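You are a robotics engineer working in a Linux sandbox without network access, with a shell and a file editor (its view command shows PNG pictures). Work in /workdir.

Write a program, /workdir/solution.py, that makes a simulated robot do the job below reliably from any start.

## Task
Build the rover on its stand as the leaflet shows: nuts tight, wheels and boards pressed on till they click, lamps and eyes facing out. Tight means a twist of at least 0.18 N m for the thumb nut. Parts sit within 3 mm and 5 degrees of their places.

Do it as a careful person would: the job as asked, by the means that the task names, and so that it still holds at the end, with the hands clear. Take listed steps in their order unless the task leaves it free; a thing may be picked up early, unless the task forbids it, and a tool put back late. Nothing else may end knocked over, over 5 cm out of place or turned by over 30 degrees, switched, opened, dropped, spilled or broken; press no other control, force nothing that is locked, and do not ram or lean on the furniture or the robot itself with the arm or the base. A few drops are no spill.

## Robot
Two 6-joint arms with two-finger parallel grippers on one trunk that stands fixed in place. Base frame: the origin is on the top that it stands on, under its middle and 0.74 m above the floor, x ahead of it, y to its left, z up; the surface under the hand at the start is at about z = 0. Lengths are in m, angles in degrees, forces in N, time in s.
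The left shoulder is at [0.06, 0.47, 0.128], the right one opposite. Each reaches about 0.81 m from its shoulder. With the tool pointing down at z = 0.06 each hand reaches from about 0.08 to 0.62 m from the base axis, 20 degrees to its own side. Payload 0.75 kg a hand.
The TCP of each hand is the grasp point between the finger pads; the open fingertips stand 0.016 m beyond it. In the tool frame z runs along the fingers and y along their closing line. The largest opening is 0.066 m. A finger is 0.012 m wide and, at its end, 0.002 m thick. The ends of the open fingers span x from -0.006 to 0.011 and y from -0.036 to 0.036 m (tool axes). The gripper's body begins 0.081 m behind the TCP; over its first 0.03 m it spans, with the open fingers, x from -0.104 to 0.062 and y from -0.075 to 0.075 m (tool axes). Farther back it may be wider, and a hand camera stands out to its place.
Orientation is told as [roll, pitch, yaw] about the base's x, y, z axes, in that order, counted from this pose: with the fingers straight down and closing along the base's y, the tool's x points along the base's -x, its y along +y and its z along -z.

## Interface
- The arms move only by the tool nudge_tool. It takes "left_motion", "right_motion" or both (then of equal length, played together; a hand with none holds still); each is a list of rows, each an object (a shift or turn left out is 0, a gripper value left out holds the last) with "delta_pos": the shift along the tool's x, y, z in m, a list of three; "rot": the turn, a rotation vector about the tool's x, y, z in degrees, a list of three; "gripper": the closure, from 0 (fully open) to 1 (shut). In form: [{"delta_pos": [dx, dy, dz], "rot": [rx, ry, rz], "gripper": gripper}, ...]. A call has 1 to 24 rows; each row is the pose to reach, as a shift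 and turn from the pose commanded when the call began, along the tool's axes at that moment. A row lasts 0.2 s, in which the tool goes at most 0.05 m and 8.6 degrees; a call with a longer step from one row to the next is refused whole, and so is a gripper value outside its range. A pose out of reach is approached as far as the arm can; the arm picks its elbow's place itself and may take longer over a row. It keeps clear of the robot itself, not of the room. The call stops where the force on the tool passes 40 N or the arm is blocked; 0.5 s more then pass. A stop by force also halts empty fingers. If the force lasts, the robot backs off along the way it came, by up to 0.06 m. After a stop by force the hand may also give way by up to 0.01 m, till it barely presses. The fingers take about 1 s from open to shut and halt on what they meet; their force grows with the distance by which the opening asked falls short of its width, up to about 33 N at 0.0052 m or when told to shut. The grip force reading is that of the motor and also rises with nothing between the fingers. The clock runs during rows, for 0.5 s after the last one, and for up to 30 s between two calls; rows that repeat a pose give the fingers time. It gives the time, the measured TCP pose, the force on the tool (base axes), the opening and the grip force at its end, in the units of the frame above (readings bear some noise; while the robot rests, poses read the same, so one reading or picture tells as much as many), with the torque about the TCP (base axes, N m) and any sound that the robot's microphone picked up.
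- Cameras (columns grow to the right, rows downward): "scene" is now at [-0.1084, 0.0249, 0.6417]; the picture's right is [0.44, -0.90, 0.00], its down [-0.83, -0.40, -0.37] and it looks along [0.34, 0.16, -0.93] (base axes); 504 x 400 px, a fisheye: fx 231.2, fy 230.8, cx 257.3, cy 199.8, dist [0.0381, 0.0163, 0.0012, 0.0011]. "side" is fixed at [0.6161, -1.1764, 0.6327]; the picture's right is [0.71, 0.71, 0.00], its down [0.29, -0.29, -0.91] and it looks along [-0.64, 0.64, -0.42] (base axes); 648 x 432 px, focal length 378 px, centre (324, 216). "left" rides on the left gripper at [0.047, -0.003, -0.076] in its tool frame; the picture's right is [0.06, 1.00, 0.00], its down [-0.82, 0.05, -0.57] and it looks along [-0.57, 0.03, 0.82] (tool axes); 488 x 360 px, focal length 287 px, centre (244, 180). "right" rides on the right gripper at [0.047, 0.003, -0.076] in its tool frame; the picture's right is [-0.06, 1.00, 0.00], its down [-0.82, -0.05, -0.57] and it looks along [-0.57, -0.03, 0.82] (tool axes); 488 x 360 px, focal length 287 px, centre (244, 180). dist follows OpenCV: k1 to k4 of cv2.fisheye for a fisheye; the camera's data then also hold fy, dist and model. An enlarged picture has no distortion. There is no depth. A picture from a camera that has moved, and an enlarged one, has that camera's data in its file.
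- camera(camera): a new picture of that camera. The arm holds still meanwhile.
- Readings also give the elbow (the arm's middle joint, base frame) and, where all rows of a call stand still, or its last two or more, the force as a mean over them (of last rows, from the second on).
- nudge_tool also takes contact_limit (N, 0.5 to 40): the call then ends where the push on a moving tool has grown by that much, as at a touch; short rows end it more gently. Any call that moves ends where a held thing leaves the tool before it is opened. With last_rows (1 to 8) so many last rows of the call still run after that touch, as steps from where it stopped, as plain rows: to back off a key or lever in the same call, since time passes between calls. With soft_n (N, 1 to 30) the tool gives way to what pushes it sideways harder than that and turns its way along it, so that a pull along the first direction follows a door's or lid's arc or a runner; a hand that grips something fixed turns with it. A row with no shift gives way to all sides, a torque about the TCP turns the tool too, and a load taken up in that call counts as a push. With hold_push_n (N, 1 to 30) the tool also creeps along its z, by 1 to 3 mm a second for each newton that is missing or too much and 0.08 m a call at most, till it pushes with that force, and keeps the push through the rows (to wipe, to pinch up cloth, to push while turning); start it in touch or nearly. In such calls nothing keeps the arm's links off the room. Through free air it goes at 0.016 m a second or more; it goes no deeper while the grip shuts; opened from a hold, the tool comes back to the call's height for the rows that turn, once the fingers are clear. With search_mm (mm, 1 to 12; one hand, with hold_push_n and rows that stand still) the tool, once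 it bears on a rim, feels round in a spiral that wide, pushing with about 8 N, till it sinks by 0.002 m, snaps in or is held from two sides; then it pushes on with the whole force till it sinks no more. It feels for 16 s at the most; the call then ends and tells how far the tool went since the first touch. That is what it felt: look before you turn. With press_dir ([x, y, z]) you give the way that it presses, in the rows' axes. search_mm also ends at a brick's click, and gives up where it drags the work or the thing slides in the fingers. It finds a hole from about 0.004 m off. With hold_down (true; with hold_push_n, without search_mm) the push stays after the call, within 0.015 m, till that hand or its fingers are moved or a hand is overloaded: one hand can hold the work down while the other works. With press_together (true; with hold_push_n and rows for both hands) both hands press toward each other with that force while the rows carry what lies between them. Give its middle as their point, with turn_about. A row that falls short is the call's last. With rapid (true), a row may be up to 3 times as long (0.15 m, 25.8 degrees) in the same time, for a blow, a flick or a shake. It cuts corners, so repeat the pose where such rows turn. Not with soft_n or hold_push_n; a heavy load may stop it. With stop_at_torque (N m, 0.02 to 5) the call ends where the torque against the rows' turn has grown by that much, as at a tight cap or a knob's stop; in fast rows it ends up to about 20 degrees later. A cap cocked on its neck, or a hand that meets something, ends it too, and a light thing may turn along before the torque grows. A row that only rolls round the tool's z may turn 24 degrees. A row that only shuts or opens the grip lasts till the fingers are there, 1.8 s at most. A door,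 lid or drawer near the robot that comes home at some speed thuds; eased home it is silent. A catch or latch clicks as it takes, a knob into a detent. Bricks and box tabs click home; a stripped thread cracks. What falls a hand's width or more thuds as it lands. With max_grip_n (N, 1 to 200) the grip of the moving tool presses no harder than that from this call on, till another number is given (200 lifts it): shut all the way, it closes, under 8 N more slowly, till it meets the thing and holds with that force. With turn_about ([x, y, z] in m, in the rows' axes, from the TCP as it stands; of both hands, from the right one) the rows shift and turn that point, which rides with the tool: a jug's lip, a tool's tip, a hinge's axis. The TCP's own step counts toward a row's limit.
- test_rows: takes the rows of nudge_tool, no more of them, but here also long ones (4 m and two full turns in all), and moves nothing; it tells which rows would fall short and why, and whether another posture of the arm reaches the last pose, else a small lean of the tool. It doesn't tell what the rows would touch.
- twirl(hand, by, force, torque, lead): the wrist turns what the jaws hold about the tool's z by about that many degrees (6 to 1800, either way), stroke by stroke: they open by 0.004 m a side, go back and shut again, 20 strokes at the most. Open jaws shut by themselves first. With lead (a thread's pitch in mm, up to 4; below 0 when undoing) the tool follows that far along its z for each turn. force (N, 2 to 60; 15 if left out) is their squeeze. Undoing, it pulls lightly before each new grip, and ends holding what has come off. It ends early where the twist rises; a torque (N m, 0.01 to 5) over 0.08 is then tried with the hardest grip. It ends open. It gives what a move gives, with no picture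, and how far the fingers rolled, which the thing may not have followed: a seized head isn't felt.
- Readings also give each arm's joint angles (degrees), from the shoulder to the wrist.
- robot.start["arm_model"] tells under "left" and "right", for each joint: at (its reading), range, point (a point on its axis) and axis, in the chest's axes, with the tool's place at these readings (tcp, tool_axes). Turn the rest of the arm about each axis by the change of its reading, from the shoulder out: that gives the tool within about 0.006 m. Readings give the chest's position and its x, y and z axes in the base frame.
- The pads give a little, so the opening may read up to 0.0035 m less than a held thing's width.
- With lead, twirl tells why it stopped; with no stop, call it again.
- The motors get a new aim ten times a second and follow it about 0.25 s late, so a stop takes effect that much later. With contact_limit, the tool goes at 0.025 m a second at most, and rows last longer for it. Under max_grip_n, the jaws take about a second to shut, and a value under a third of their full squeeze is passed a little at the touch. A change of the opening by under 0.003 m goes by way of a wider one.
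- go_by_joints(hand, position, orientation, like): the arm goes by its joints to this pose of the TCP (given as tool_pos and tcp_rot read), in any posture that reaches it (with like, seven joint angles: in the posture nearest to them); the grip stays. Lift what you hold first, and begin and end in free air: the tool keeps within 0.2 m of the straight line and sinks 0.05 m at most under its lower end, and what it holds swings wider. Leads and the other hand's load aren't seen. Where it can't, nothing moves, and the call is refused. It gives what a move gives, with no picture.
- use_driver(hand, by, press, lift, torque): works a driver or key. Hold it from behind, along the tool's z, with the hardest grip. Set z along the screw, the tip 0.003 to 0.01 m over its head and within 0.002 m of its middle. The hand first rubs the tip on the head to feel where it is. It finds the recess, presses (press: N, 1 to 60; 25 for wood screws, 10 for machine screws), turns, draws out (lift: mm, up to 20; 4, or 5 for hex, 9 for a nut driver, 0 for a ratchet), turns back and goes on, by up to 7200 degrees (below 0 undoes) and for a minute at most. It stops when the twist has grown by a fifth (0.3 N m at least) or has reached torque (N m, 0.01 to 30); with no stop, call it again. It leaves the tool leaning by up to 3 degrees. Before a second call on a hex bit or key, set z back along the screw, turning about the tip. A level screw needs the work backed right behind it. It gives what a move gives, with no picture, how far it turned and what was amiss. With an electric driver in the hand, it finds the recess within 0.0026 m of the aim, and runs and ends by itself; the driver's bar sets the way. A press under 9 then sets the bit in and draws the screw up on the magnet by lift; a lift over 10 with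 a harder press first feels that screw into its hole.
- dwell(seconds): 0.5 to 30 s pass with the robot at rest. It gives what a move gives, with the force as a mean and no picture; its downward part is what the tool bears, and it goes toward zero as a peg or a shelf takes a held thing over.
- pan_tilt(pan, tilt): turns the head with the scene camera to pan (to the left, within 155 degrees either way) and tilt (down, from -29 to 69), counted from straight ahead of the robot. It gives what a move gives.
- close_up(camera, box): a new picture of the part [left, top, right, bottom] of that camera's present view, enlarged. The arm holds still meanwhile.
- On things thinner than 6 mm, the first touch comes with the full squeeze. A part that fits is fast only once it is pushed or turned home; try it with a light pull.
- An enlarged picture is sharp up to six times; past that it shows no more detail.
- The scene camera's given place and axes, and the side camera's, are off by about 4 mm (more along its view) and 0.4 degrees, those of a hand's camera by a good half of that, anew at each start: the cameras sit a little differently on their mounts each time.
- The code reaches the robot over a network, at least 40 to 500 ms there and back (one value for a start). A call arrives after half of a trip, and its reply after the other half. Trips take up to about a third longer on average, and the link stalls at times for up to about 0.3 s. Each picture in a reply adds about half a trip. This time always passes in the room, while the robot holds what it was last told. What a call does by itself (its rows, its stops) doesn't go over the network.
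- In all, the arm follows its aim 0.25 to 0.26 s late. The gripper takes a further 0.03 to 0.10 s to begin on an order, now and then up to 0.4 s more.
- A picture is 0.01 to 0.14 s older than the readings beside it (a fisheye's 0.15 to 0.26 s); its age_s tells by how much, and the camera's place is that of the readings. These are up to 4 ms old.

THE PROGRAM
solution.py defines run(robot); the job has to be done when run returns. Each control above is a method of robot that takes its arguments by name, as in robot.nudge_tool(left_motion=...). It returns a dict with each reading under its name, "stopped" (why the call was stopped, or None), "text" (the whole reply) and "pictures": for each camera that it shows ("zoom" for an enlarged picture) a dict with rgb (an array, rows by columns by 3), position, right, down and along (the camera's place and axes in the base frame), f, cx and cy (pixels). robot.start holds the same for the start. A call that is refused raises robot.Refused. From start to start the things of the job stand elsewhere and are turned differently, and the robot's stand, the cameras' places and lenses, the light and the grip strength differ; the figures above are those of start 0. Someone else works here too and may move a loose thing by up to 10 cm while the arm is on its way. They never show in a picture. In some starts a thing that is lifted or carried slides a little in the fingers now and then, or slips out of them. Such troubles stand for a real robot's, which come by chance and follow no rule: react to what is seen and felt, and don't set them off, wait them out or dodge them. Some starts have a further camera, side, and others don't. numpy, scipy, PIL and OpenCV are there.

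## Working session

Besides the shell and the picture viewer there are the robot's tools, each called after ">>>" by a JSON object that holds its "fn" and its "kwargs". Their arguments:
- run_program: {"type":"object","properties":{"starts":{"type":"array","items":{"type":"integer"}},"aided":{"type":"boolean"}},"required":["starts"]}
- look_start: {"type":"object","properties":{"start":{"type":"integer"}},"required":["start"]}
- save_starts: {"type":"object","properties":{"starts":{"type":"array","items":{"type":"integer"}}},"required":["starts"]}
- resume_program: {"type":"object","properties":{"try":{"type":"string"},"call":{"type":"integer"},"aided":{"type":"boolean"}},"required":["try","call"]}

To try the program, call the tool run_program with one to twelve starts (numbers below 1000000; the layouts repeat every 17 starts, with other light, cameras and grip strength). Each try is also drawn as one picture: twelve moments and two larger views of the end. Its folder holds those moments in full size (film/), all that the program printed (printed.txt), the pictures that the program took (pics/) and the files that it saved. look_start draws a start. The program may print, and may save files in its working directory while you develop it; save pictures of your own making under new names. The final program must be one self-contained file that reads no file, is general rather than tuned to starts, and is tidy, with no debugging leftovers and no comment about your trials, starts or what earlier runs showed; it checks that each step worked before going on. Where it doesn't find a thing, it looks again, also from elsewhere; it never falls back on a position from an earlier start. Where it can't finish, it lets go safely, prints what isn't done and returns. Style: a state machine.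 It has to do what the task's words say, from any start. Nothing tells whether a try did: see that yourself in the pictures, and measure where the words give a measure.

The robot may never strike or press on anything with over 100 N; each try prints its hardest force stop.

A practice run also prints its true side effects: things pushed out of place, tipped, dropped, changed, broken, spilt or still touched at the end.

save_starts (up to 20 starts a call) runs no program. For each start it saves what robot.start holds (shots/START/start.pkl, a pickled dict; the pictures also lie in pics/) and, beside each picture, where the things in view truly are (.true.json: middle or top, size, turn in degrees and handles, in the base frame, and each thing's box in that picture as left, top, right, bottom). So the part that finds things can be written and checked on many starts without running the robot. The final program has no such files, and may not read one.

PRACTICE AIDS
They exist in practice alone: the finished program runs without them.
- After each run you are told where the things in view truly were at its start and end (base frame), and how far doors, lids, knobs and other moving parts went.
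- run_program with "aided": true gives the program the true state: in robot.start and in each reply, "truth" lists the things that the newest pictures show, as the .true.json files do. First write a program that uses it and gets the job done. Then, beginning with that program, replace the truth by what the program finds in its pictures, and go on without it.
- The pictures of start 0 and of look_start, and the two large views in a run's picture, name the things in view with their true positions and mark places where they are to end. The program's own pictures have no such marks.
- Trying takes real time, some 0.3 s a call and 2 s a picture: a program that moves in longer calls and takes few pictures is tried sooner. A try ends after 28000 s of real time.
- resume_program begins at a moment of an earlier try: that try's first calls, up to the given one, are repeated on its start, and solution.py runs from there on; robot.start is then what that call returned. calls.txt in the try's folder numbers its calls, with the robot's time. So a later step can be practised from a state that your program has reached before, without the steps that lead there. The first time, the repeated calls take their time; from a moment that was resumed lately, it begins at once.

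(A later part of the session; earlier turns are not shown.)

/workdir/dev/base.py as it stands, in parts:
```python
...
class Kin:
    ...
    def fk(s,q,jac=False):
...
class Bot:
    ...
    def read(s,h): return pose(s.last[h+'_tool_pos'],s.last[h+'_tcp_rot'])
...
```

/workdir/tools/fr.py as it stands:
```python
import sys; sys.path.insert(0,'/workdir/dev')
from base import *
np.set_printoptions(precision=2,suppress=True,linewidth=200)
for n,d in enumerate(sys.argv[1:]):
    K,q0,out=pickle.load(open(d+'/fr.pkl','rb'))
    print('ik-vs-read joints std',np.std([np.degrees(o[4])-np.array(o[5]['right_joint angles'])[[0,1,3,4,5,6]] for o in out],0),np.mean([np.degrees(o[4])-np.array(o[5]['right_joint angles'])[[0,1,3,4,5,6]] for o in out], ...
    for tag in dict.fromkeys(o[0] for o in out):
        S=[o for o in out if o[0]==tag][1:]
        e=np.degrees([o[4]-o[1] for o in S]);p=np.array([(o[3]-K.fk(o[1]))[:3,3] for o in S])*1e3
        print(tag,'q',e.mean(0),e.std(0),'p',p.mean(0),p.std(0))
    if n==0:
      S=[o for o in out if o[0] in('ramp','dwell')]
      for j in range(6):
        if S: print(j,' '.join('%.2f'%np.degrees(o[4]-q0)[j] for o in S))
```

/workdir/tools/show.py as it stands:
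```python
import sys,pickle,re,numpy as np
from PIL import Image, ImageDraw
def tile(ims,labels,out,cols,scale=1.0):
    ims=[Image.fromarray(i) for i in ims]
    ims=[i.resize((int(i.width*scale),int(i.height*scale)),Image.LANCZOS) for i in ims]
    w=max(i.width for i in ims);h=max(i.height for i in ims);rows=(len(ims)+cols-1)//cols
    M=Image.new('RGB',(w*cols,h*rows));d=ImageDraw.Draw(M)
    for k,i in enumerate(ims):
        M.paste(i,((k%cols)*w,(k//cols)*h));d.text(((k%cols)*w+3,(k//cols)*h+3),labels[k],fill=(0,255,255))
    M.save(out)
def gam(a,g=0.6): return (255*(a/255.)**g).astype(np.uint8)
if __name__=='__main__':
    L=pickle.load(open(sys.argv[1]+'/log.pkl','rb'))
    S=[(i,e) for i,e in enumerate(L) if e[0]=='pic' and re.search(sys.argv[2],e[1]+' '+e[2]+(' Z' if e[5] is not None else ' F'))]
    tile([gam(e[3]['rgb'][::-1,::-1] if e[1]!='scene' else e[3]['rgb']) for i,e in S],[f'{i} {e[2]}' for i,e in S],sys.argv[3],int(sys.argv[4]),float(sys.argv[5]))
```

```bash
cd /workdir; python3 tools/fr.py runs/006_start1 runs/006_start2
```

```text
ik-vs-read joints std [0.04 0.04 0.06 0.04 0.06 0.05] [ 0.01 -0.05  0.05  0.01 -0.01  0.01]
back q [ 0.18 -0.14  0.7  -0.58  0.41  0.4 ] [0.07 0.16 0.27 0.09 0.16 0.13] p [-0.57 -4.63 -2.41] [0.58 0.78 0.57]
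backfast q [ 0.17  0.01  0.59 -0.57  0.37  0.34] [0.17 0.13 0.32 0.09 0.28 0.22] p [-0.39 -4.05 -3.02] [1.16 0.68 1.18]
dither q [ 0.15  0.94  0.02 -0.82  0.2   0.28] [0.1  0.13 0.2  0.06 0.18 0.11] p [ 1.3  -1.32 -7.65] [0.79 0.85 0.96]
dither2 q [ 0.1   0.81  0.12 -0.84  0.15  0.23] [0.1  0.28 0.32 0.06 0.19 0.2 ] p [ 1.69 -1.68 -7.11] [0.68 1.01 1.26]
ramp q [ 0.13  0.63  0.14 -0.85  0.19  0.17] [0.17 0.68 0.4  0.22 0.26 0.09] p [ 1.48 -1.85 -5.84] [1.76 1.25 3.78]
dwell q [ 0.4   1.57 -0.25 -0.55  0.43  0.3 ] [0.02 0.   0.02 0.   0.02 0.02] p [ -1.46  -0.36 -11.4 ] [0.15 0.   0.1 ]
0 0.31 0.31 0.31 0.31 0.30 0.32 0.53 0.68 0.89 1.04 1.01 1.21 1.20 1.23 1.46 1.44 1.61 1.65 1.70 1.93 1.97 2.12 2.20 2.35 2.38 2.40 2.40 2.39 2.38 2.39 2.23 2.00 1.93 1.92 1.92 1.77 1.72 1.61 1.48 1.35 1.28 1.31 1.16 0.99 0.94 0.75 0.74 0.70 0.62 0.50 0.53 0.52 0.48
1 0.85 0.86 0.87 0.87 0.87 0.82 0.91 0.89 0.92 0.95 0.95 1.26 1.22 1.23 1.27 1.34 1.66 1.80 1.82 1.94 1.88 1.87 2.21 2.38 2.41 2.43 2.45 2.44 2.48 2.52 2.55 2.53 2.55 2.53 2.53 2.59 2.52 2.56 2.50 2.45 2.42 2.38 2.47 2.40 2.39 2.34 2.17 2.13 2.00 1.81 1.70 1.67 1.68
2 -0.04 -0.08 -0.14 -0.14 -0.15 -0.22 -0.40 -0.36 -0.43 -0.45 -0.46 -0.82 -0.74 -0.74 -0.81 -0.80 -1.05 -1.01 -1.06 -1.27 -1.22 -1.20 -1.63 -1.82 -1.89 -1.91 -1.94 -1.99 -2.16 -2.21 -2.28 -2.24 -2.04 -2.01 -2.01 -1.80 -1.28 -1.33 -1.26 -1.25 -1.20 -1.17 -1.21 -1.01 -0.91 -0.82 -0.77 -0.71 -0.59 -0.46 -0.32 -0.33 -0.38
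3 -0.81 -0.80 -0.80 -0.80 -0.55 -0.53 -0.52 -0.30 -0.32 -0.31 0.01 0.01 0.23 0.23 0.23 0.54 0.56 0.84 0.84 0.85 1.07 1.08 1.18 1.18 1.41 1.41 1.41 1.41 1.40 1.40 1.39 1.38 0.97 0.97 0.97 0.87 0.77 0.76 0.76 0.75 0.14 0.04 0.06 0.07 0.05 0.04 -0.41 -0.39 -0.39 -0.38 -0.45 -0.45 -0.45
4 0.34 0.37 0.42 0.42 0.70 0.71 0.81 0.74 0.88 0.86 0.84 1.39 1.31 1.30 1.32 1.31 1.65 1.63 1.66 1.75 1.69 1.69 2.30 2.32 2.30 2.29 2.31 2.38 2.50 2.51 2.55 2.55 2.25 2.22 2.22 1.95 1.48 1.48 1.47 1.52 1.37 1.35 1.21 0.98 0.99 0.95 0.76 0.65 0.66 0.61 0.47 0.51 0.55
5 0.48 0.49 0.49 0.59 0.52 0.53 0.74 0.84 1.05 1.21 1.20 1.40 1.35 1.37 1.60 1.62 1.78 1.86 1.91 2.04 2.13 2.18 2.23 2.39 2.47 2.48 2.49 2.48 2.38 2.29 2.13 1.90 1.81 1.80 1.80 1.77 1.64 1.53 1.40 1.27 1.13 1.18 1.04 0.86 0.81 0.63 0.63 0.58 0.51 0.38 0.43 0.41 0.38
ik-vs-read joints std [0.03 0.04 0.06 0.04 0.05 0.04] [-0.03 -0.01 -0.01  0.    0.01 -0.03]
back q [ 0.16 -0.04  0.58 -0.37  0.45  0.35] [0.15 0.17 0.35 0.07 0.23 0.28] p [-1.04 -4.11 -2.58] [1.06 0.94 0.96]
backfast q [ 0.12 -0.02  0.42 -0.38  0.55  0.28] [0.16 0.15 0.32 0.09 0.23 0.23] p [-0.6  -3.83 -2.  ] [1.15 0.83 1.04]
dither q [ 0.1   0.98 -0.07 -0.53  0.31  0.27] [0.08 0.11 0.23 0.08 0.17 0.1 ] p [ 0.76 -1.18 -7.58] [0.52 0.7  1.29]
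dither2 q [ 0.12  0.79  0.04 -0.56  0.12  0.14] [0.1  0.22 0.28 0.06 0.14 0.13] p [ 0.73 -0.93 -6.51] [0.83 1.01 0.97]
ramp q [ 0.09  0.68 -0.14 -0.6   0.3   0.27] [0.14 0.61 0.35 0.23 0.21 0.19] p [ 1.15 -0.86 -4.85] [1.6  1.23 3.37]
dwell q [ 0.19  1.53 -0.36 -0.27  0.33  0.48] [0.01 0.01 0.01 0.   0.02 0.04] p [ -0.56   0.29 -10.55] [0.05 0.05 0.15]
```

```bash
cd /workdir; cat > tmp/t.py <<'E'
import sys; sys.path.insert(0,'/workdir/dev')
from base import *
np.set_printoptions(precision=2,suppress=True,linewidth=200)
K,q0,out=pickle.load(open('runs/006_start2/fr.pkl','rb'))
for o in out[:12]+out[24:32]:
    F=K.fk(o[1]);print(o[0],(o[3]-F)[:3,3]*1e3,Rot.from_matrix(o[3][:3,:3]@F[:3,:3].T).as_rotvec(degrees=True),np.degrees(o[4]-o[1]),np.degrees(o[1]-q0))
# joint torque from the force reading against the joint error
for d in (1,2):
  K,q0,out=pickle.load(open(f'runs/006_start{d}/fr.pkl','rb'))
  tau=np.array([K.fk(o[4],True)[1].T@np.r_[o[5]['right_ft_force'],o[5]['right_wrist_torque']] for o in out]);e=np.array([o[4]-o[1] for o in out])
  for j in range(6):
    c=np.polyfit(e[:,j],tau[:,j],1);print(j,c,'res',np.std(tau[:,j]-np.polyval(c,e[:,j])).round(2),'range',tau[:,j].min().round(2),tau[:,j].max().round(2))
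for j in range(5): print(' '.join('%.2f'%t for t in tau[48:,j]))
E
python3 tmp/t.py
```

```text
back [-2.51 -3.55 -2.29] [-1.    0.02  0.07] [ 0.29 -0.03  0.49 -0.22  0.51  0.27] [ 0.05 -0.09 -0.18 -0.19  0.13  0.17]
back [ 0.14 -3.1  -2.57] [-1.01 -0.02 -0.1 ] [ 0.01  0.2   0.2  -0.27  0.58  0.17] [ 0.04  0.09  0.02  0.17  0.13 -0.2 ]
back [-1.39 -5.39 -2.64] [-1.12 -0.09 -0.06] [ 0.16 -0.25  0.91 -0.36  0.4   0.29] [ 0.14 -0.19  0.09 -0.13  0.15  0.02]
back [-1.98 -4.73 -2.52] [-1.01 -0.12 -0.3 ] [ 0.25 -0.23  0.86 -0.36  0.33  0.62] [-0.08 -0.03 -0.19 -0.15  0.07  0.06]
back [ 0.48 -3.41 -0.66] [-1.02 -0.23 -0.14] [ 0.04  0.04  0.07 -0.48  0.83  0.29] [ 0.05 -0.05  0.2   0.19  0.07  0.06]
back [-1.37 -2.94 -0.81] [-1.1  -0.14 -0.33] [ 0.25  0.12 -0.03 -0.4   0.94  0.66] [ 0.08 -0.04 -0.15  0.09  0.01 -0.08]
back [-2.01 -3.15 -2.76] [-0.84 -0.23 -0.18] [ 0.33 -0.05  0.62 -0.42  0.19  0.6 ] [-0.01  0.16  0.17 -0.06  0.03 -0.07]
back [-1.33 -5.67 -2.95] [-1.05 -0.1   0.04] [ 0.14 -0.33  1.11 -0.35  0.22  0.17] [ 0.04 -0.06 -0.04  0.16 -0.11  0.05]
back [ 0.11 -4.35 -3.44] [-1.09  0.    0.07] [-0.03  0.05  0.6  -0.27  0.4  -0.04] [-0.17  0.13  0.11 -0.1   0.15 -0.18]
back [ 0.46 -5.14 -2.84] [-0.99 -0.05  0.11] [-0.08 -0.19  0.85 -0.29  0.28 -0.13] [-0.07 -0.14 -0.02  0.12 -0.11 -0.18]
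back [-2.04 -3.57 -3.22] [-1.06 -0.24  0.01] [ 0.35  0.03  0.59 -0.5   0.36  0.44] [-0.04 -0.12 -0.16  0.03 -0.08  0.07]
back [-2.48 -3.78 -3.95] [-1.19 -0.08 -0.35] [ 0.34  0.12  0.59 -0.36  0.43  0.76] [-0.12  0.18 -0.05 -0.16  0.05  0.17]
dither [ 1.41 -0.84 -6.91] [-1.18 -0.3  -0.2 ] [ 0.05  0.95 -0.15 -0.59  0.28  0.38] [-0.04  0.16 -0.18  0.13 -0.03  0.13]
dither [-0.1  -0.13 -6.8 ] [-1.22 -0.18 -0.01] [ 0.21  1.05 -0.33 -0.47  0.42  0.32] [-0.2  -0.05 -0.17  0.06 -0.09  0.08]
dither [ 1.12 -0.83 -8.06] [-1.31 -0.12 -0.25] [ 0.02  1.1  -0.16 -0.43  0.3   0.36] [ 0.18 -0.15  0.15 -0.18 -0.05 -0.03]
dither [ 0.46 -1.02 -7.8 ] [-1.28 -0.18  0.13] [ 0.12  1.   -0.05 -0.48  0.25  0.09] [-0.    0.19  0.11 -0.08 -0.09  0.15]
dither [ 0.63 -1.08 -8.29] [-1.57 -0.26  0.06] [ 0.16  1.19 -0.27 -0.64  0.54  0.24] [ 0.15  0.   -0.06  0.2  -0.07 -0.13]
dither [ 1.42 -1.84 -9.65] [-1.39 -0.26 -0.11] [ 0.02  1.03  0.26 -0.59 -0.01  0.27] [0.15 0.12 0.07 0.18 0.17 0.1 ]
dither [ 0.57 -1.59 -6.35] [-1.37 -0.33 -0.17] [ 0.16  0.86 -0.11 -0.65  0.51  0.46] [ 0.14 -0.1  -0.14  0.07  0.09 -0.13]
dither [ 0.71 -0.93 -6.95] [-1.34 -0.34 -0.04] [ 0.17  1.   -0.23 -0.66  0.45  0.36] [-0.04  0.16  0.02  0.03 -0.12  0.01]
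0 [21.48 -0.04] res 0.21 range -0.45 0.47
1 [-15.74   0.51] res 0.46 range -0.97 1.57
2 [226.05  -0.16] res 1.29 range -3.39 3.28
3 [31.11  0.44] res 0.12 range -0.3 0.34
4 [-50.21   0.64] res 1.44 range -2.37 2.22
5 [ 2.87 -0.  ] res 0.03 range -0.08 0.09
0 [34.67 -0.05] res 0.24 range -0.64 0.63
1 [-27.39   0.71] res 0.5 range -1.13 1.91
2 [235.1    0.62] res 1.5 range -3.97 3.97
3 [31.    0.31] res 0.12 range -0.43 0.34
4 [12.09  0.36] res 1.57 range -2.78 2.43
5 [ 2.85 -0.01] res 0.03 range -0.06 0.07
0.21 0.02 -0.14 0.09 -0.06 -0.11 0.05 -0.51 0.40 0.45 -0.23 0.02 0.12 -0.56 -0.21 0.08 -0.42 -0.10 0.35 -0.20 -0.28 -0.25 -0.01 0.39 -0.56 0.29 0.05 0.00 0.16 0.08 0.61 0.15 -0.00 -0.11 0.27 0.06 0.34 0.18 -0.37 0.15 -0.20 0.24 0.23 0.12 -0.24 0.24 0.23 0.04 0.39 0.29 0.56 0.14 0.22
0.10 0.51 0.78 0.58 1.23 0.53 0.29 0.10 0.43 0.64 0.24 0.45 0.63 0.37 -0.01 0.44 1.54 0.69 0.60 0.47 -0.60 0.60 0.95 0.97 0.81 0.97 0.24 0.15 0.31 -0.02 0.00 0.47 -0.29 -0.60 -0.53 -0.67 0.05 -1.13 -0.42 -0.31 -0.48 0.03 0.29 -0.30 -0.32 -0.35 0.41 -0.10 -0.06 0.61 0.27 0.05 0.29
-0.79 0.25 1.19 1.00 3.30 1.52 1.14 1.69 2.49 2.43 1.43 2.51 2.70 2.05 1.06 2.38 3.97 2.28 2.40 2.08 -0.11 2.87 3.33 3.51 3.36 2.33 1.30 1.81 1.81 1.17 0.79 0.85 -0.01 -2.17 -2.18 -2.69 -0.88 -2.60 -2.30 -3.06 -3.60 -2.16 -1.89 -3.97 -3.62 -3.52 -2.11 -3.48 -3.77 -2.46 -2.02 -2.61 -2.24
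-0.03 -0.11 -0.16 -0.03 -0.13 -0.12 -0.11 -0.29 0.07 0.06 -0.18 -0.13 -0.07 -0.30 -0.22 -0.12 -0.35 -0.24 0.02 -0.20 -0.17 -0.23 -0.16 0.01 -0.43 0.00 -0.10 -0.10 0.11 0.15 0.34 0.13 0.14 0.11 0.18 0.11 0.29 0.19 -0.03 0.17 0.03 0.26 0.24 0.12 0.02 0.23 0.18 0.11 0.25 0.22 0.32 0.13 0.15
-0.65 -0.12 0.37 0.39 1.79 0.86 0.83 1.28 1.70 1.40 0.99 1.65 1.66 1.35 0.99 1.58 2.16 1.40 1.53 1.39 0.40 1.81 1.99 2.09 2.08 1.26 0.85 1.24 1.25 0.79 0.52 0.45 0.16 -1.25 -1.30 -1.71 -0.70 -1.32 -1.42 -2.08 -2.40 -1.65 -1.60 -2.78 -2.58 -2.41 -1.86 -2.49 -2.71 -2.23 -1.69 -2.01 -1.78
```

```bash
cd /workdir; mkdir -p src; cat > src/a_geometry.py <<'E'
import cv2
import numpy as np
from scipy.spatial import ConvexHull
from scipy.spatial.transform import Rotation


# ---------------------------------------------------------------- geometry
# Lengths are in mm and angles in degrees; a pose is a 4 x 4 matrix.

def shift(x=0.0, y=0.0, z=0.0):
    pose = np.eye(4)
    pose[:3, 3] = x, y, z
    return pose


def turn(x=0.0, y=0.0, z=0.0):
    """The pose that turns by a rotation vector."""
    pose = np.eye(4)
    pose[:3, :3] = cv2.Rodrigues(np.radians([x, y, z]).astype(float))[0]
    return pose


def twist(six):
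    return shift(*six[:3]) @ turn(*six[3:])


def untwist(pose):
    return np.r_[pose[:3, 3], Rotation.from_matrix(pose[:3, :3]).as_rotvec(degrees=True)]


def inv(pose):
    out = np.eye(4)
    out[:3, :3] = pose[:3, :3].T
    out[:3, 3] = -pose[:3, :3].T @ pose[:3, 3]
    return out


def rigid(axes, origin):
    """The pose nearest to these axes (columns) at this origin."""
    u, _, vt = np.linalg.svd(axes)
    pose = shift(*origin)
    pose[:3, :3] = u @ vt
    return pose


def carry(pose, points):
    return np.asarray(points, float) @ pose[:3, :3].T + pose[:3, 3]


def unit(vectors):
    return vectors / (np.linalg.norm(vectors, axis=-1, keepdims=True) + 1e-12)


def dot(a, b):
    return np.einsum('...i,...i->...', a, b)


def norm(vector):
    return float(np.linalg.norm(vector))


def wrap(angle, period=360.0):
    return (angle + period / 2) % period - period / 2


def heading(pose):
    return float(np.degrees(np.arctan2(pose[1, 0], pose[0, 0])))


def lean(pose):
    return float(np.degrees(np.arccos(np.clip(pose[2, 2], -1, 1))))
E
cat > src/b_shapes.py <<'E'


# ---------------------------------------------------------------- shapes

class Solid:
    """A box, or a cylinder along `axis` in that box, with rounded edges."""

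    def __init__(self, x, y, z, colour, rounding=0.0, weight=1.0, axis=None, pose=None):
        self.lo, self.hi = np.sort(np.array([x, y, z], float), axis=1).T
        self.colour, self.rounding, self.weight, self.axis = colour, rounding, weight, axis

    def edges(self, spacing):
        """Rows of place in the box (0 to 1), tangent, both face normals, and a flank flag."""
        size, eye, rows = self.hi - self.lo, np.eye(3), []

        def steps(length):
            count = int(round(length / spacing))
            return (np.arange(count) + 0.5) / max(count, 1)

        for a in range(3) if self.axis is None else [self.axis]:
            along, b, c = eye[a], eye[(a + 1) % 3], eye[(a + 2) % 3]
            if self.axis is None:
                rows += [np.r_[s * along + i * b + j * c, along, (2 * i - 1) * b, (2 * j - 1) * c, 0]
                         for i in (0, 1) for j in (0, 1) for s in steps(size[a])]
                continue
            rows += [np.r_[s * along + (b + c) / 2, side * along, b, c, 1]
                     for side in (-1, 1) for s in steps(size[a])]
            for s in steps(max(np.pi * size[(a + 1) % 3], 14 * spacing)):
                out = np.cos(2 * np.pi * s) * b + np.sin(2 * np.pi * s) * c
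                rows += [np.r_[i * along + (b + c + out) / 2, np.cross(along, out), out, (2 * i - 1) * along, 0]
                         for i in (0, 1)]
        return np.array(rows).reshape(-1, 13)

    def hit(self, origin, rays):
        """Distance along each unit ray to the solid, infinite where it misses."""
        near, far = np.zeros(len(rays)), np.full(len(rays), np.inf)
        for a in range(3) if self.axis is None else [self.axis]:
            t0, t1 = (self.lo[a] - origin[a]) / rays[:, a], (self.hi[a] - origin[a]) / rays[:, a]
            near, far = np.maximum(near, np.minimum(t0, t1)), np.minimum(far, np.maximum(t0, t1))
        if self.axis is not None:
            across = [(self.axis + 1) % 3, (self.axis + 2) % 3]
            o, d = (origin - (self.lo + self.hi) / 2)[across], rays[:, across]
            a, b = dot(d, d), d @ o
            gap = b * b - a * (o @ o - (self.hi - self.lo)[across[0]] ** 2 / 4)
            root = np.sqrt(np.maximum(gap, 0))
            near = np.maximum(near, (-b - root) / a)
            far = np.where(gap > 0, np.minimum(far, (-b + root) / a), -1)
        return np.where(near < far, near, np.inf)


class Hull:
    """A convex solid given by its corners. It hides things; its own edges are not sought."""

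    def __init__(self, corners, colour):
        corners = np.array(corners, float)
        self.lo, self.hi = corners.min(0), corners.max(0)
        self.planes = np.unique(ConvexHull(corners).equations.round(5), axis=0)
        self.colour, self.rounding, self.weight, self.axis = colour, 0.0, 0.0, None

    def hit(self, origin, rays):
        slope = rays @ self.planes[:, :3].T + 1e-12
        t = -(self.planes[:, :3] @ origin + self.planes[:, 3]) / slope
        near, far = np.where(slope < 0, t, 0).max(1), np.where(slope > 0, t, np.inf).min(1)
        return np.where(np.maximum(near, 0) < far, near, np.inf)


class Shape:
    """A thing made of solids, with points spread along their edges."""

    def __init__(self, *solids, spacing=2.0):
        self.solids, self.spacing = solids, spacing
        self.lo = np.min([s.lo for s in solids], axis=0)
        self.hi = np.max([s.hi for s in solids], axis=0)
        parts = [s.edges(spacing) if s.weight else np.zeros((0, 13)) for s in solids]
        self.owner = np.repeat(np.arange(len(solids)), [len(p) for p in parts])
        rows = np.vstack(parts)
        self.place, self.tangent, self.face1, self.face2 = np.split(rows[:, :12], 4, axis=1)
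        self.flank = rows[:, 12] > 0
        lo, hi = (np.array([getattr(s, end) for s in solids])[self.owner] for end in ('lo', 'hi'))
        self.corner = lo + self.place * (hi - lo)
        self.radius = dot(hi - lo, np.abs(self.face1)) / 2 * self.flank
        self.rounding = np.array([s.rounding for s in solids])[self.owner] * ~self.flank
        self.weight = np.array([s.weight for s in solids])[self.owner]

    def box(self):
        return np.array([[x, y, z] for x in (self.lo[0], self.hi[0]) for y in (self.lo[1], self.hi[1])
                         for z in (self.lo[2], self.hi[2])])

    def outline(self, eye):
        """For each edge point as seen from `eye`: its sharp and its rounded place, the way
        out of the solid across the line of sight, and how well it can be measured."""
        sight = unit(self.corner - eye)
        out = unit(np.cross(self.tangent, sight))
        both = self.face1 + self.face2
        cos1, cos2 = -dot(self.face1, sight), -dot(self.face2, sight)
        crease = (np.minimum(cos1, cos2) > 0) & ~self.flank
        out *= np.where(self.flank | (dot(out, both) > 0), 1, -1)[:, None]
        sharp = self.corner + out * self.radius[:, None]
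        bulge = np.where(crease[:, None], both * 0.707, out)
        point = sharp + self.rounding[:, None] * (bulge - both)
        weight = self.weight * np.where(crease, 0.5 / (1 + (self.rounding / 0.4) ** 2), 1)
        weight = weight * (self.flank | (np.maximum(cos1, cos2) > 0))
        return sharp, point, out, weight


class Body:
    """A frame in the tree of poses, with a shape or without."""

    def __init__(self, name, parent=None, local=None, shape=None):
        self.name, self.parent, self.shape = name, parent, shape
        self.local = np.eye(4) if local is None else local

    @property
    def pose(self):
        return self.local if self.parent is None else self.parent.pose @ self.local

    @pose.setter
    def pose(self, pose):
        pose = pose if self.parent is None else inv(self.parent.pose) @ pose
        self.local = rigid(pose[:3, :3], pose[:3, 3])

    def attach(self, parent):
        pose, self.parent = self.pose, parent
        self.pose = pose

    def rides_on(self, other):
        return self is other or (self.parent is not None and self.parent.rides_on(other))
E
cat > src/d_vision.py <<'E'


# ---------------------------------------------------------------- vision

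class View:
    """A pinhole picture taken by the camera `camera`, which is a Body."""

    def __init__(self, rgb, f, cx, cy, camera):
        self.rgb, self.f, self.centre, self.camera = rgb, f, np.array([cx, cy]) - PIXEL_MIDDLE, camera
        self.smooth = cv2.GaussianBlur(rgb.astype(np.float32), (0, 0), 0.8)

    def project(self, points):
        seen = carry(inv(self.camera.pose), points)
        depth = np.maximum(seen[..., 2:], 1.0)
        return self.f * seen[..., :2] / depth + self.centre, seen

    def contains(self, pixels, margin):
        return np.all((pixels > margin) & (pixels < np.array(self.rgb.shape[1::-1]) - 1 - margin), axis=-1)

    def sample(self, pixels, image=None):
        return cv2.remap(self.smooth if image is None else image, pixels.astype(np.float32), None,
                         cv2.INTER_LINEAR, borderMode=cv2.BORDER_REPLICATE)


def cast(scene, origin, rays):
    """The nearest solid along each ray: distance, body index, solid index and colour."""
    depth = np.full(len(rays), np.inf)
    which, solid_of = np.full(len(rays), -1), np.full(len(rays), -1)
    colour = np.full((len(rays), 3), np.nan)
    for index, body in enumerate(scene):
        back = inv(body.pose)
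        eye, way = carry(back, origin), rays @ back[:3, :3].T + 1e-9
        near = np.flatnonzero(Solid(*zip(body.shape.lo, body.shape.hi), None).hit(eye, way) < depth)
        if not len(near):
            continue
        hits = np.array([solid.hit(eye, way[near]) for solid in body.shape.solids])
        first, distance = hits.argmin(0), hits.min(0)
        closer = distance < depth[near]
        near, first = near[closer], first[closer]
        depth[near], which[near], solid_of[near] = distance[closer], index, first
        colour[near] = np.array([solid.colour for solid in body.shape.solids], float)[first]
    return depth, which, solid_of, colour


class Edges:
    """The edge points of `bodies` that a view should show, and the edges found near them."""

    def __init__(self, view, bodies, scene, gap=5.0):
        self.view, self.bodies = view, bodies
        eye, rows = view.camera.pose[:3, 3], []
        for index, body in enumerate(bodies):
            shape, pose = body.shape, body.pose
            sharp, point, out, weight = shape.outline(carry(inv(pose), eye))
            pixels, seen = view.project(carry(pose, point))
            share = np.minimum(1, shape.spacing * view.f / np.maximum(seen[:, 2], 1) / gap)
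            chosen = (np.arange(len(point)) * 0.618034) % 1 < share
            k = np.flatnonzero(chosen & (weight > 0.03) & (seen[:, 2] > 20) & view.contains(pixels, 3))
            rows.append(np.c_[point[k], carry(pose, sharp[k]), out[k] @ pose[:3, :3].T,
                              shape.tangent[k] @ pose[:3, :3].T, weight[k], k, shape.owner[k],
                              np.full(len(k), index), np.full(len(k), scene.index(body))])
        rows = np.vstack(rows)
        sharp, out, owner, own = rows[:, 3:6], rows[:, 6:9], rows[:, 14], rows[:, 16]
        distance = np.linalg.norm(sharp - eye, axis=1)
        aside = np.maximum(0.2, 0.9 * distance / view.f)
        rays = unit(np.vstack([sharp - out * aside[:, None], sharp + out * aside[:, None]]) - eye)
        depth, which, solid, colour = (np.stack(np.split(a, 2)) for a in cast(scene, eye, rays))
        mine = (which == own) & (solid == owner)
        depth = np.minimum(depth, 1e4)
        hidden = (~mine & (depth < distance - 1.0 - 4 * aside)).any(0)
        step = np.nan_to_num(colour[1] - colour[0])
        alike = (colour[0] == colour[1]).all(1)
        seam = alike & ~mine.all(0) & (np.abs(depth[0] - depth[1]) < 1.0 + 4 * aside)
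        keep = mine.any(0) & ~hidden & ~seam
        rows, step, alike = rows[keep], step[keep], alike[keep]
        self.points, self.index, self.body = rows[:, :3], rows[:, 13].astype(int), rows[:, 15].astype(int)
        self.clear = np.linalg.norm(step, axis=1) > 45
        self.step = unit(step)
        self.weight = rows[:, 12] * np.where(self.clear, 1.0, np.where(alike, 0.3, 0.5))
        self.pixels, seen = view.project(self.world())
        along = unit(view.project(self.world() + 0.1 * rows[:, 9:12])[0] - self.pixels)
        outward = view.project(self.world() + 0.1 * rows[:, 6:9])[0] - self.pixels
        self.normal = along[:, ::-1] * [1, -1]
        self.normal *= np.sign(dot(self.normal, outward))[:, None]
        self.along, self.scale = along, view.f / seen[:, 2]

    def __len__(self):
        return len(self.points)

    def world(self):
        poses = np.array([body.pose for body in self.bodies])[self.body]
        return np.einsum('nij,nj->ni', poses[:, :3, :3], self.points) + poses[:, :3, 3]

    def contrast(self, slope, level):
        """How much a colour slope across each edge point is like the one expected there."""
        size = np.linalg.norm(slope, axis=-1)
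        agree = dot(slope, self.step[:, None]) / (size + 1e-6)
        size = size * np.where(self.clear[:, None], np.clip(0.4 + agree, 0.05, 1), 1)
        ratio = (size / (3.0 + 0.045 * level)) ** 2
        return size, ratio / (1 + ratio)

    def seek(self, reach):
        """Keep the best few edges within `reach` pixels of each point, along its normal."""
        steps = np.arange(-reach - 2, reach + 3)
        line = self.pixels[:, None] + steps[None, :, None] * self.normal[:, None]
        profile = sum(self.view.sample(line + s * self.along[:, None]) for s in (-1.5, 0, 1.5)) / 3
        size, strength = self.contrast((profile[:, 2:] - profile[:, :-2]) / 2, profile[:, 1:-1].mean(-1))
        before, here, after = size[:, :-2], size[:, 1:-1], size[:, 2:]
        around = cv2.dilate(size.astype(np.float32), np.ones((1, 7), np.uint8))[:, 1:-1]
        peaks = strength[:, 1:-1] * ((here > before) & (here >= after)) * here / (around + 1e-6)
        peaks *= self.view.contains(line[:, 2:-2], 1)
        place = steps[2:-2] + np.clip((after - before) / (2 * (2 * here - before - after) + 1e-6), -0.5, 0.5)
        best = np.argsort(-peaks, axis=1)[:, :4]
        self.found, self.strength = (np.take_along_axis(a, best, axis=1) for a in (place, peaks))

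    def misses(self, width):
        """Each point's distance to its likeliest edge in pixels, and the belief in that edge."""
        pixels, seen = self.view.project(self.world())
        miss = self.found - dot(pixels - self.pixels, self.normal)[:, None]
        width = np.maximum(width, 0.2 * self.scale)[:, None]
        belief = self.strength / (1 + (miss / width) ** 2) ** 2
        best = belief.argmax(1)[:, None]
        return np.take_along_axis(miss, best, 1)[:, 0], np.take_along_axis(belief, best, 1)[:, 0], seen

    def slopes(self, seen):
        """How each point moves across its edge in the picture as it moves in the room."""
        across = np.c_[self.normal, -dot(self.normal, seen[:, :2]) / seen[:, 2]] * self.view.f / seen[:, 2:]
        return across @ self.view.camera.pose[:3, :3].T

    def trust(self, belief, width):
        return self.weight * belief / (0.6 ** 2 + (0.25 * self.scale) ** 2 + (0.3 * width) ** 2)

    def slide(self, reach):
        """The shift of all points within `reach` pixels that meets most edges, and its score."""
        pitch = max(1.5, reach / 14)
        image = cv2.GaussianBlur(self.view.smooth, (0, 0), 0.6 * pitch)
        grid = np.arange(-reach, reach + 0.1, pitch)
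        shifts = np.stack(np.meshgrid(grid, grid), axis=-1).reshape(-1, 2)
        at, half = (self.pixels[:, None] + shifts).astype(np.float32), 0.6 * pitch * self.normal[:, None]
        outer, inner = self.view.sample(at + half, image), self.view.sample(at - half, image)
        strength = self.contrast((outer - inner) / 3, (outer[..., 1] + inner[..., 1]) / 2)[1]
        score = self.weight @ strength / self.weight.sum() * (1 - 0.1 * dot(shifts, shifts) / reach ** 2)
        return shifts[score.argmax()], score.max()


class Fit:
    """Moves the bodies in `free` till the edges of `bodies` lie on those in the views.

    `free` gives each movable body's doubt along and about its own axes. `reaches` are the
    search ranges of the rounds in pixels; `slide` is that of a first rough shift."""

    def __init__(self, views, bodies, scene, free, reaches=(10, 4), slide=0):
        self.free = list(free)
        self.first = [body.local for body in self.free]
        self.stiffness = 1 / np.maximum(np.concatenate([free[body] for body in self.free]), 1e-4) ** 2
        for count, reach in enumerate(reaches):
            self.edges = [edges for edges in (Edges(view, bodies, scene) for view in views) if len(edges)]
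            for edges in self.edges:
                if slide and not count:
                    sparse = Edges(edges.view, bodies, scene, gap=max(5, len(edges) / 40))
                    edges.pixels = edges.pixels + (sparse if len(sparse) else edges).slide(slide)[0]
                edges.seek(reach)
            if slide and not count:
                self.step(None)
            for width in np.geomspace(reach * 0.7, max(1.0, reach / 6), 6):
                self.step(width)

    def step(self, width):
        gone = np.concatenate([untwist(inv(first) @ body.local) for body, first in zip(self.free, self.first)])
        normal, pull = np.diag(self.stiffness), -self.stiffness * gone
        for edges in self.edges:
            miss, belief, seen = edges.misses(width or 1)
            if width is None:
                miss, belief = dot(edges.pixels - edges.view.project(edges.world())[0], edges.normal), 0.01
            rows, trust = self.jacobian(edges, seen), edges.trust(belief, width or 10)
            normal, pull = normal + rows.T @ (rows * trust[:, None]), pull + rows.T @ (trust * miss)
        self.covariance = np.linalg.inv(normal)
        for body, change in zip(self.free, (self.covariance @ pull).reshape(-1, 6)):
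            body.local = body.local @ twist(change)

    def jacobian(self, edges, seen):
        slope, points, columns = edges.slopes(seen), edges.world(), []
        for body in self.free:
            sign = np.array([b.rides_on(body) for b in edges.bodies], float) - edges.view.camera.rides_on(body)
            pose = body.pose
            local = slope @ pose[:3, :3] * sign[edges.body, None]
            columns += [local, np.radians(np.cross(carry(inv(pose), points), local))]
        return np.hstack(columns)

    def match(self, body=None, view=None):
        """The share of a body's edge points that lie on edges, and how many were in sight."""
        met = total = 0.0
        for edges in self.edges:
            if view in (None, edges.view):
                weight = edges.weight * (True if body is None else edges.body == edges.bodies.index(body))
                met, total = met + weight @ np.minimum(1, 2 * edges.misses(2.0)[1]), total + weight.sum()
        return met / max(total, 1e-6), total

    def doubt(self, body):
        start = 6 * self.free.index(body)
        return np.sqrt(np.diag(self.covariance)[start:start + 6])
E
cat > dev/models.py <<'E'
# parametric models for offline measuring
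from lib import *
BLACK,GREY,STEEL,WOOD=(35,32,30),(125,118,110),(130,124,118),(190,160,115)
ORANGE,YELLOW,WHITE,GREEN=(180,80,30),(190,145,20),(190,175,155),(35,85,40)
BLUE,PURPLE,TEAL,RED,ANY=(45,70,140),(90,45,115),(45,95,115),(160,35,28),(np.nan,)*3
def pm(a,c=0): return (c-a,c+a)
def rod(x,y,r,z,col,**k): return Solid(pm(r,x),pm(r,y),z,col,axis=2,**k)
def axle(x,z,r,y,col,**k): return Solid(pm(r,x),y,pm(r,z),col,axis=1,**k)
M={};P={}
def model(**d):
    def deco(f): M[f.__name__]=f;P[f.__name__]=d;return f
    return deco
@model(pz=5,bx=50,by=22,bz=30,px=42,py=13,pr=2.7,pt=37)
def stand(p): return [Solid(pm(72),pm(52),(0,p.pz),STEEL,.6),Solid(pm(p.bx),pm(p.by),(p.pz,p.bz),STEEL,.6)]+[rod(s*p.px,-s*p.py,p.pr,(p.bz,p.pt),ANY) for s in(1,-1)]
@model(x0=-68,x1=74,w=24,t=3,a0=-29,a1=40,wy=42,wz=11,iy=19,pr=3,pt=61,hr=3.4,sx=54,hx=42,hy=13)
def chassis(p):
    o=[Solid((p.x0,p.x1),pm(p.w),(0,p.t),BLACK)]
    for s in(1,-1):
        o+=[Solid((p.a0,p.a1),(s*p.iy,s*p.wy),(0,p.wz),BLACK,weight=.3),rod(s*p.sx,0,p.pr,(p.t,p.pt),ANY),rod(s*p.hx,-s*p.hy,p.hr,(p.t-.5,p.t+.02),ANY)]
    return o
@model(x0=-82,x1=70,t=3,hx=54,hr=3.7,rx=20,ry=4,rz=7,sx=28.5,s0=19.5,s1=30,sz=10,f0=-83,f1=-70,fy=24.5,fz=11)
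def deck(p):
    o=[Solid((p.x0,p.x1),pm(30),(0,p.t),ORANGE),Solid(pm(p.rx),pm(p.ry),(p.t,p.rz),ORANGE),Solid((p.f0,p.f1),pm(p.fy),(p.t,p.fz),ORANGE,weight=.3)]
    for s in(1,-1): o+=[Solid(pm(p.sx),(s*p.s0,s*p.s1),(p.t,p.sz),ORANGE,weight=.3),rod(s*p.hx,0,p.hr,(p.t-.5,p.t+.02),ANY)]
    return o
@model(x=29,y=17,z=30)
def battery(p): return [Solid(pm(p.x),pm(p.y),(0,p.z),TEAL,2)]
@model(r=8,z=34,h=3.6)
def spacer(p): return [rod(0,0,p.r,(0,p.z),WHITE),rod(0,0,p.h,(p.z-.5,p.z+.02),ANY)]
@model(r=12.7,z=14,h=3.2)
def nut(p): return [rod(0,0,p.r,(0,p.z),BLACK),rod(0,0,p.h,(p.z-.5,p.z+.02),ANY)]
@model(x0=-32,x1=5,y=9.3,z=22.4,sx=-21,sz=11.2,sr=2.7,sy=21,c1=12,cy=9,cz=10.7,m1=27,my=8,mz=10,e1=32,ey=7.5,ez=9.5)
def motor(p,s=1): return [Solid((p.x0,p.x1),pm(p.y),(0,p.z),YELLOW,1.5),axle(p.sx,p.sz,p.sr,(s*p.y,s*p.sy),WHITE,rounding=.8),Solid((p.x1,p.c1),pm(p.cy),pm(p.cz,p.sz),WHITE,1.5,.5),Solid((p.c1,p.m1),pm(p.my),pm(p.mz,p.sz),ANY,4,0),Solid((p.m1,p.e1),pm(p.ey),pm(p.ez,p.sz),BLACK,2,.5)]
@model(r=30,t=4,hr=5,hy=13,cr=7,cy=-5)
def wheel(p): return [axle(0,0,p.r,pm(p.t),BLACK,rounding=1),axle(0,0,p.hr,(p.t,p.hy),BLACK),axle(0,0,p.cr,(p.cy,-p.t),YELLOW)]
@model(x=30,y=15,z=11,hx=20,h0=-10,h1=-6,hz=15.5,v0=-1,v1=10,vp=4,vw=.5)
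def computer(p): return [Solid(pm(p.x),pm(p.y),(0,p.z),WHITE,1.2),Solid(pm(p.hx),(p.h0,p.h1),(p.z,p.hz),BLACK,1)]+[Solid(pm(p.vw,(i-4.5)*p.vp),(p.v0,p.v1),(p.z-.5,p.z+.02),BLACK,weight=.5) for i in range(10)]
@model(x=28,y=14,z0=7,z=8.6,rx=27,ry=13.5,a=8.5,b=-3,fx=-17,fw=1.5,fy=7,bx=17,bw=2,by=5,hz=13,cx=0,cy=3,cw=3.5,dx=0,dy=-8,dw=2.5,dv=2)
def board(p): return [Solid(pm(p.x),pm(p.y),(p.z0,p.z),GREEN,.3),Solid(pm(p.rx),(p.a,p.ry),(0,p.z0),BLACK),Solid(pm(p.rx),(-p.ry,p.b),(0,p.z0),BLACK),Solid(pm(p.fw,p.fx),pm(p.fy),(p.z,p.hz),BLACK,1),Solid(pm(p.bw,p.bx),pm(p.by),(p.z,p.hz),BLACK,1),Solid(pm(p.cw,p.cx),pm(p.cw,p.cy),(p.z,p.z+1),BLACK,weight=.5),Solid(pm(p.dw,p.dx),pm(p.dv,p.dy),(p.z,p.z+1),BLACK,weight=.5)]
@model(x=7.5,y=10.5,z0=8,z=9.6,bx=7.3,by=10.3,c=3)
def blue(p): return [Solid(pm(p.x),pm(p.y),(p.z0,p.z),BLUE,.3),Solid(pm(p.bx),pm(p.by),(0,p.z0),BLACK),Solid(pm(p.c),pm(p.c),(p.z,p.z+1),BLACK,weight=.5)]
@model(x=7.5,y=10.5,z0=8,z=9.6,bx=7.3,by=10.3,cx=4.5,cy=5.5,cz=11)
def purple(p): return [Solid(pm(p.x),pm(p.y),(p.z0,p.z),PURPLE,.3),Solid(pm(p.bx),pm(p.by),(0,p.z0),BLACK),Solid(pm(p.cx),pm(p.cy),(p.z,p.cz),ANY,.3)]
@model(x=3,y=26,z=17,sy=23.5,s0=8,s1=15,lp=12,lw=2.5,lz=11.5)
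def bar(p): return [Solid(pm(p.x),pm(p.y),(0,p.z),WHITE,1),Solid((-p.x-.05,-p.x+.5),pm(p.sy),(p.s0,p.s1),BLACK)]+[Solid((-p.x-.6,-p.x),pm(p.lw,(i-1.5)*p.lp),pm(p.lw,p.lz),WHITE,weight=.5) for i in range(4)]
@model(x=3.7,y=22,z=27,ey=12,ez=17,er=7.5,ex=-11)
def finder(p): return [Solid(pm(p.x),pm(p.y),(0,p.z),RED,1)]+[Solid((p.ex,-p.x),pm(p.er,s*p.ey),pm(p.er,p.ez),ANY,axis=0,weight=.5) for s in(1,-1)]
@model(x=22,y=6,z=7)
def wholder(p): return [Solid(pm(p.x),pm(p.y),(0,p.z),GREY)]
@model(x=5,y=28,z=5)
def bholder(p): return [Solid(pm(p.x),pm(p.y),(0,p.z),GREY)]
@model(x=6,y=24,z=5)
def fholder(p): return [Solid(pm(p.x),pm(p.y),(0,p.z),GREY)]
@model(x0=-150,x1=140,y0=-165,y1=35,z=9)
def trayr(p): return tray(p)
@model(x0=-200,x1=90,y0=-145,y1=55,z=9)
def trayl(p): return tray(p)
def tray(p): return [Solid((p.x0,p.x1),(p.y0,p.y1),(0,4),GREY,weight=0)]+[Solid((p.x0+10,p.x1-10),(y,y+s*3),(0,p.z),GREY,1,.3) for y,s in((p.y0,1),(p.y1,-1))]+[Solid((x,x+s*3),(p.y0+10,p.y1-10),(0,p.z),GREY,1,.3) for x,s in((p.x0,1),(p.x1,-1))]
from types import SimpleNamespace as NS
import json,os
if os.path.exists('/workdir/dev/params.json'):
    for k,v in json.load(open('/workdir/dev/params.json')).items():
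        if k in P: P[k].update({a:b for a,b in v.items() if a in P[k]})
def solids(kind,d=None,*a): return M[kind](NS(**(d or P[kind])),*a)
def mk(name,kind,parent,T,*a):
    b=Body(name,parent,T);b.kind=kind;b.args=a;reshape(b);return b
def reshape(b): b.shape=Shape(*solids(b.kind,None,*b.args),spacing=6 if 'tray' in b.kind else 1.5)
def finger(s): return Shape(Hull([(x,s*y,z) for z,xs,ys in((16.5,(-6.5,6.5),(-.5,3)),(-70,(-25,25),(-.5,30))) for x in xs for y in ys],BLACK))
def world(truth):
    def T(n): 
        t=[t for t in truth if t['name']==n][0];return shift(t['centre'][0]*1e3,t['centre'][1]*1e3,0)@turn(z=t['yaw']+90)
    tab=Body('table',None,None,Shape(Solid((-100,600),(-600,600),(-20,0),WOOD,weight=0)))
    L=mk('trayl','trayl',None,T('rover chassis'));R=mk('trayr','trayr',None,T('computer module'))
    B=[tab,L,R,mk('stand','stand',None,T('build stand')),mk('chassis','chassis',L,shift(-3,0,10)),mk('deck','deck',L,shift(5,-103,13)),mk('battery','battery',L,shift(-143,17,4))]
    for i,y in enumerate((-61,-113)): B+=[mk(f'nut{i}','nut',L,shift(-119,y,4)),mk(f'spacer{i}','spacer',L,shift(-167,y,4))]
    B+=[mk('computer','computer',R,shift(0,0,4)),mk('board','board',R,shift(0,-66,4)),mk('blue','blue',R,shift(-66,0,4)),mk('purple','purple',R,shift(-66,-56,4)),
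        mk('motorR','motor',R,shift(88,-4,4),-1),mk('motorL','motor',R,shift(88,-78,4),1),mk('wheelR','wheel',R,shift(87,-145,34)),mk('wheelL','wheel',R,shift(-3,-137,34)@turn(z=180)),
        mk('bar0','bar',R,shift(-118,-24,4)),mk('bar1','bar',R,shift(-118,-114,4)),mk('finder','finder',R,shift(-67,-124,4))]
    D={b.name:b for b in B}
    for n in('wheelR','wheelL','bar0','bar1','finder'): B.append(mk(n+'H',n[0]+'holder',R,shift(*D[n].local[:2,3],4)))
    return {b.name:b for b in B}
E
cat > dev/lib.py <<'E'
import os
os.environ.setdefault('OPENBLAS_NUM_THREADS','1')
PIXEL_MIDDLE=0.5
for _f in ('a_geometry','b_shapes','d_vision'):
    exec(compile(open(f'/workdir/src/{_f}.py').read(),f'/workdir/src/{_f}.py','exec'))
import pickle,sys
sys.path.insert(0,'/workdir/tools')
from show import tile,gam
np.set_printoptions(precision=2,suppress=True,linewidth=200)
def camT(p): return rigid(np.array([p['right'],p['down'],p['along']]).T,np.array(p['position'])*1e3)
def toolT(r,h):
    T=shift(*np.array(r[h+'_tool_pos'])*1e3);T[:3,:3]=Rotation.from_euler('xyz',r[h+'_tcp_rot'],degrees=True).as_matrix()@np.diag([-1.,1,-1]);return T
def overlay(e,k=2,flip=False):
    im=cv2.resize(gam(e.view.rgb),None,fx=k,fy=k,interpolation=cv2.INTER_CUBIC)
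    px=e.view.project(e.world())[0];bel=e.misses(2.)[1] if hasattr(e,'found') else np.ones(len(e))
    for p,b,c in zip(px,bel,e.clear):
        cv2.circle(im,tuple((((p+.5)*k-.5)*16).astype(int).tolist()),int(10+6*k),((0,255,0) if c else (0,200,255)) if b>.35 else (255,0,255),-1,cv2.LINE_AA,4)
    return np.ascontiguousarray(im[::-1,::-1]) if flip else im
E
cat > dev/reg.py <<'E'
# register every picture of a log: one hand pose per stop
from models import *
import time
def load(run):
    L=pickle.load(open(f'/workdir/runs/{run}/log.pkl','rb'));st=L[0][1];W=world(st['truth'])
    mount={h:inv(toolT(st,h))@camT(st['pictures'][h]) for h in('left','right')}
    stops=[];cur=None
    for i,e in enumerate(L):
        if e[0]=='move': cur=None
        if e[0]!='pic' or 'dist' in e[3]: continue
        c,p=e[1],e[3]
        if cur is None or cur.c!=c:
            cur=NS(c=c,views=[],tag=e[2],read=e[4],occ=[],i=i);stops.append(cur)
            if c=='scene': cur.hand=cur.cam=Body('scene',None,camT(p))
            else:
                cur.hand=Body('hand',None,camT(p)@inv(mount[c]));cur.cam=Body('cam',cur.hand,mount[c])
                cur.occ=[Body('f',cur.hand,shift(y=s*(e[4][c+'_gripper_width']*500-2.5),z=2),finger(s)) for s in(1,-1)]
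            cur.T0=cur.hand.local
        v=View(p['rgb'],p['f'],p['cx'],p['cy'],cur.cam);v.tag=f'{i} {e[2]}';cur.views.append(v)
    return W,stops,st
if __name__=='__main__':
    W,stops,st=load(sys.argv[1]);B=[b for b in W.values() if b.name!='table'];ims=[];lab=[]
    for s in stops[:21]:
        t=time.time();sc=list(W.values())+s.occ
        if s.c=='scene': f=Fit(s.views,B,sc,{s.hand:[4,4,6,.4,.4,.4]},(12,6,4),slide=25)
        else: f=Fit(s.views[:1],B,sc,{s.hand:[8,8,8,4,4,4]},(16,10,6,4),slide=36)
        print(s.c,s.tag,untwist(inv(s.T0)@s.hand.local),np.array(f.match()),'%.2f s'%(time.time()-t))
        ims.append(overlay(f.edges[0],1));lab.append(s.tag)
    tile(ims[1::2],lab[1::2],'/workdir/tmp/a.png',4)
E
cd dev; python3 reg.py 004_start5
```

```text
scene stand [ 1.88  2.28 -1.91  0.19  0.14  0.26] [   0.65 5125.73] 1.24 s
left chassis 0 88 [  4.54  -2.28 -10.     4.84   3.21   3.42] [  0.69 360.1 ] 0.16 s
left chassis -90 88 [ 5.49 -3.41  5.5   5.87 -4.59  4.07] [  0.7  250.83] 0.15 s
left deck -90 88 [ 7.76 -1.56  1.27  6.74 -4.21  4.26] [  0.71 355.62] 0.17 s
left nuts -90 88 [ 6.29 -7.32 -8.31  5.24 -0.19  2.98] [  0.78 300.65] 0.16 s
left stand -90 85 [-2.38 -1.07 -5.18  4.41  0.4   4.39] [  0.73 249.26] 0.12 s
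left stand -90 30 [-3.84  0.86 -9.11  2.05 -2.68 -1.18] [  0.8  438.34] 0.16 s
left deck -90 50 [-2.93 -6.34 -6.92  4.1  -2.69  0.18] [  0.64 581.25] 0.17 s
left nuts -90 45 [-2.13 -8.15 -6.4   4.31 -2.12  0.15] [  0.61 436.  ] 0.16 s
left chassis -10 50 [  8.55 -10.56  12.62  -0.69   1.86   0.32] [  0.56 137.22] 0.13 s
left chassis 30 32 [-1.69 11.26  2.35  0.08  7.06 -0.18] [  0.58 217.09] 0.14 s
left chassis 85 35 [ -7.83 -10.39 -15.66  -7.26   4.62   1.03] [  0.6  209.99] 0.13 s
right motors 0 88 [ 1.65 -1.11  5.21  2.36 -3.31 -1.56] [  0.79 393.17] 0.16 s
right green 40 88 [-2.09 -0.95  3.83  2.64 -1.57 -1.27] [  0.74 480.13] 0.17 s
right purple 90 88 [-4.39 -1.2   1.57  3.26 -0.17 -1.22] [  0.71 455.2 ] 0.18 s
right comp 90 45 [ 0.62 -1.57  2.53  2.37  1.02 -3.34] [  0.69 619.06] 0.19 s
right purple 0 40 [ 3.92  6.93  2.8  -1.21 -2.35 -3.04] [  0.72 505.07] 0.17 s
right green -45 35 [ 6.07  5.17  2.57 -1.79 -1.88 -2.55] [  0.67 582.26] 0.18 s
right green -90 35 [ 5.88  1.07  2.4  -3.02 -0.61 -2.03] [  0.75 463.41] 0.16 s
right fric [ 2.92 -2.05  3.75 -1.45 -2.2  -3.82] [  0.63 172.6 ] 0.11 s
right fric [ 4.93  0.46  8.23 -0.7  -4.   -3.03] [  0.69 164.61] 0.11 s
```

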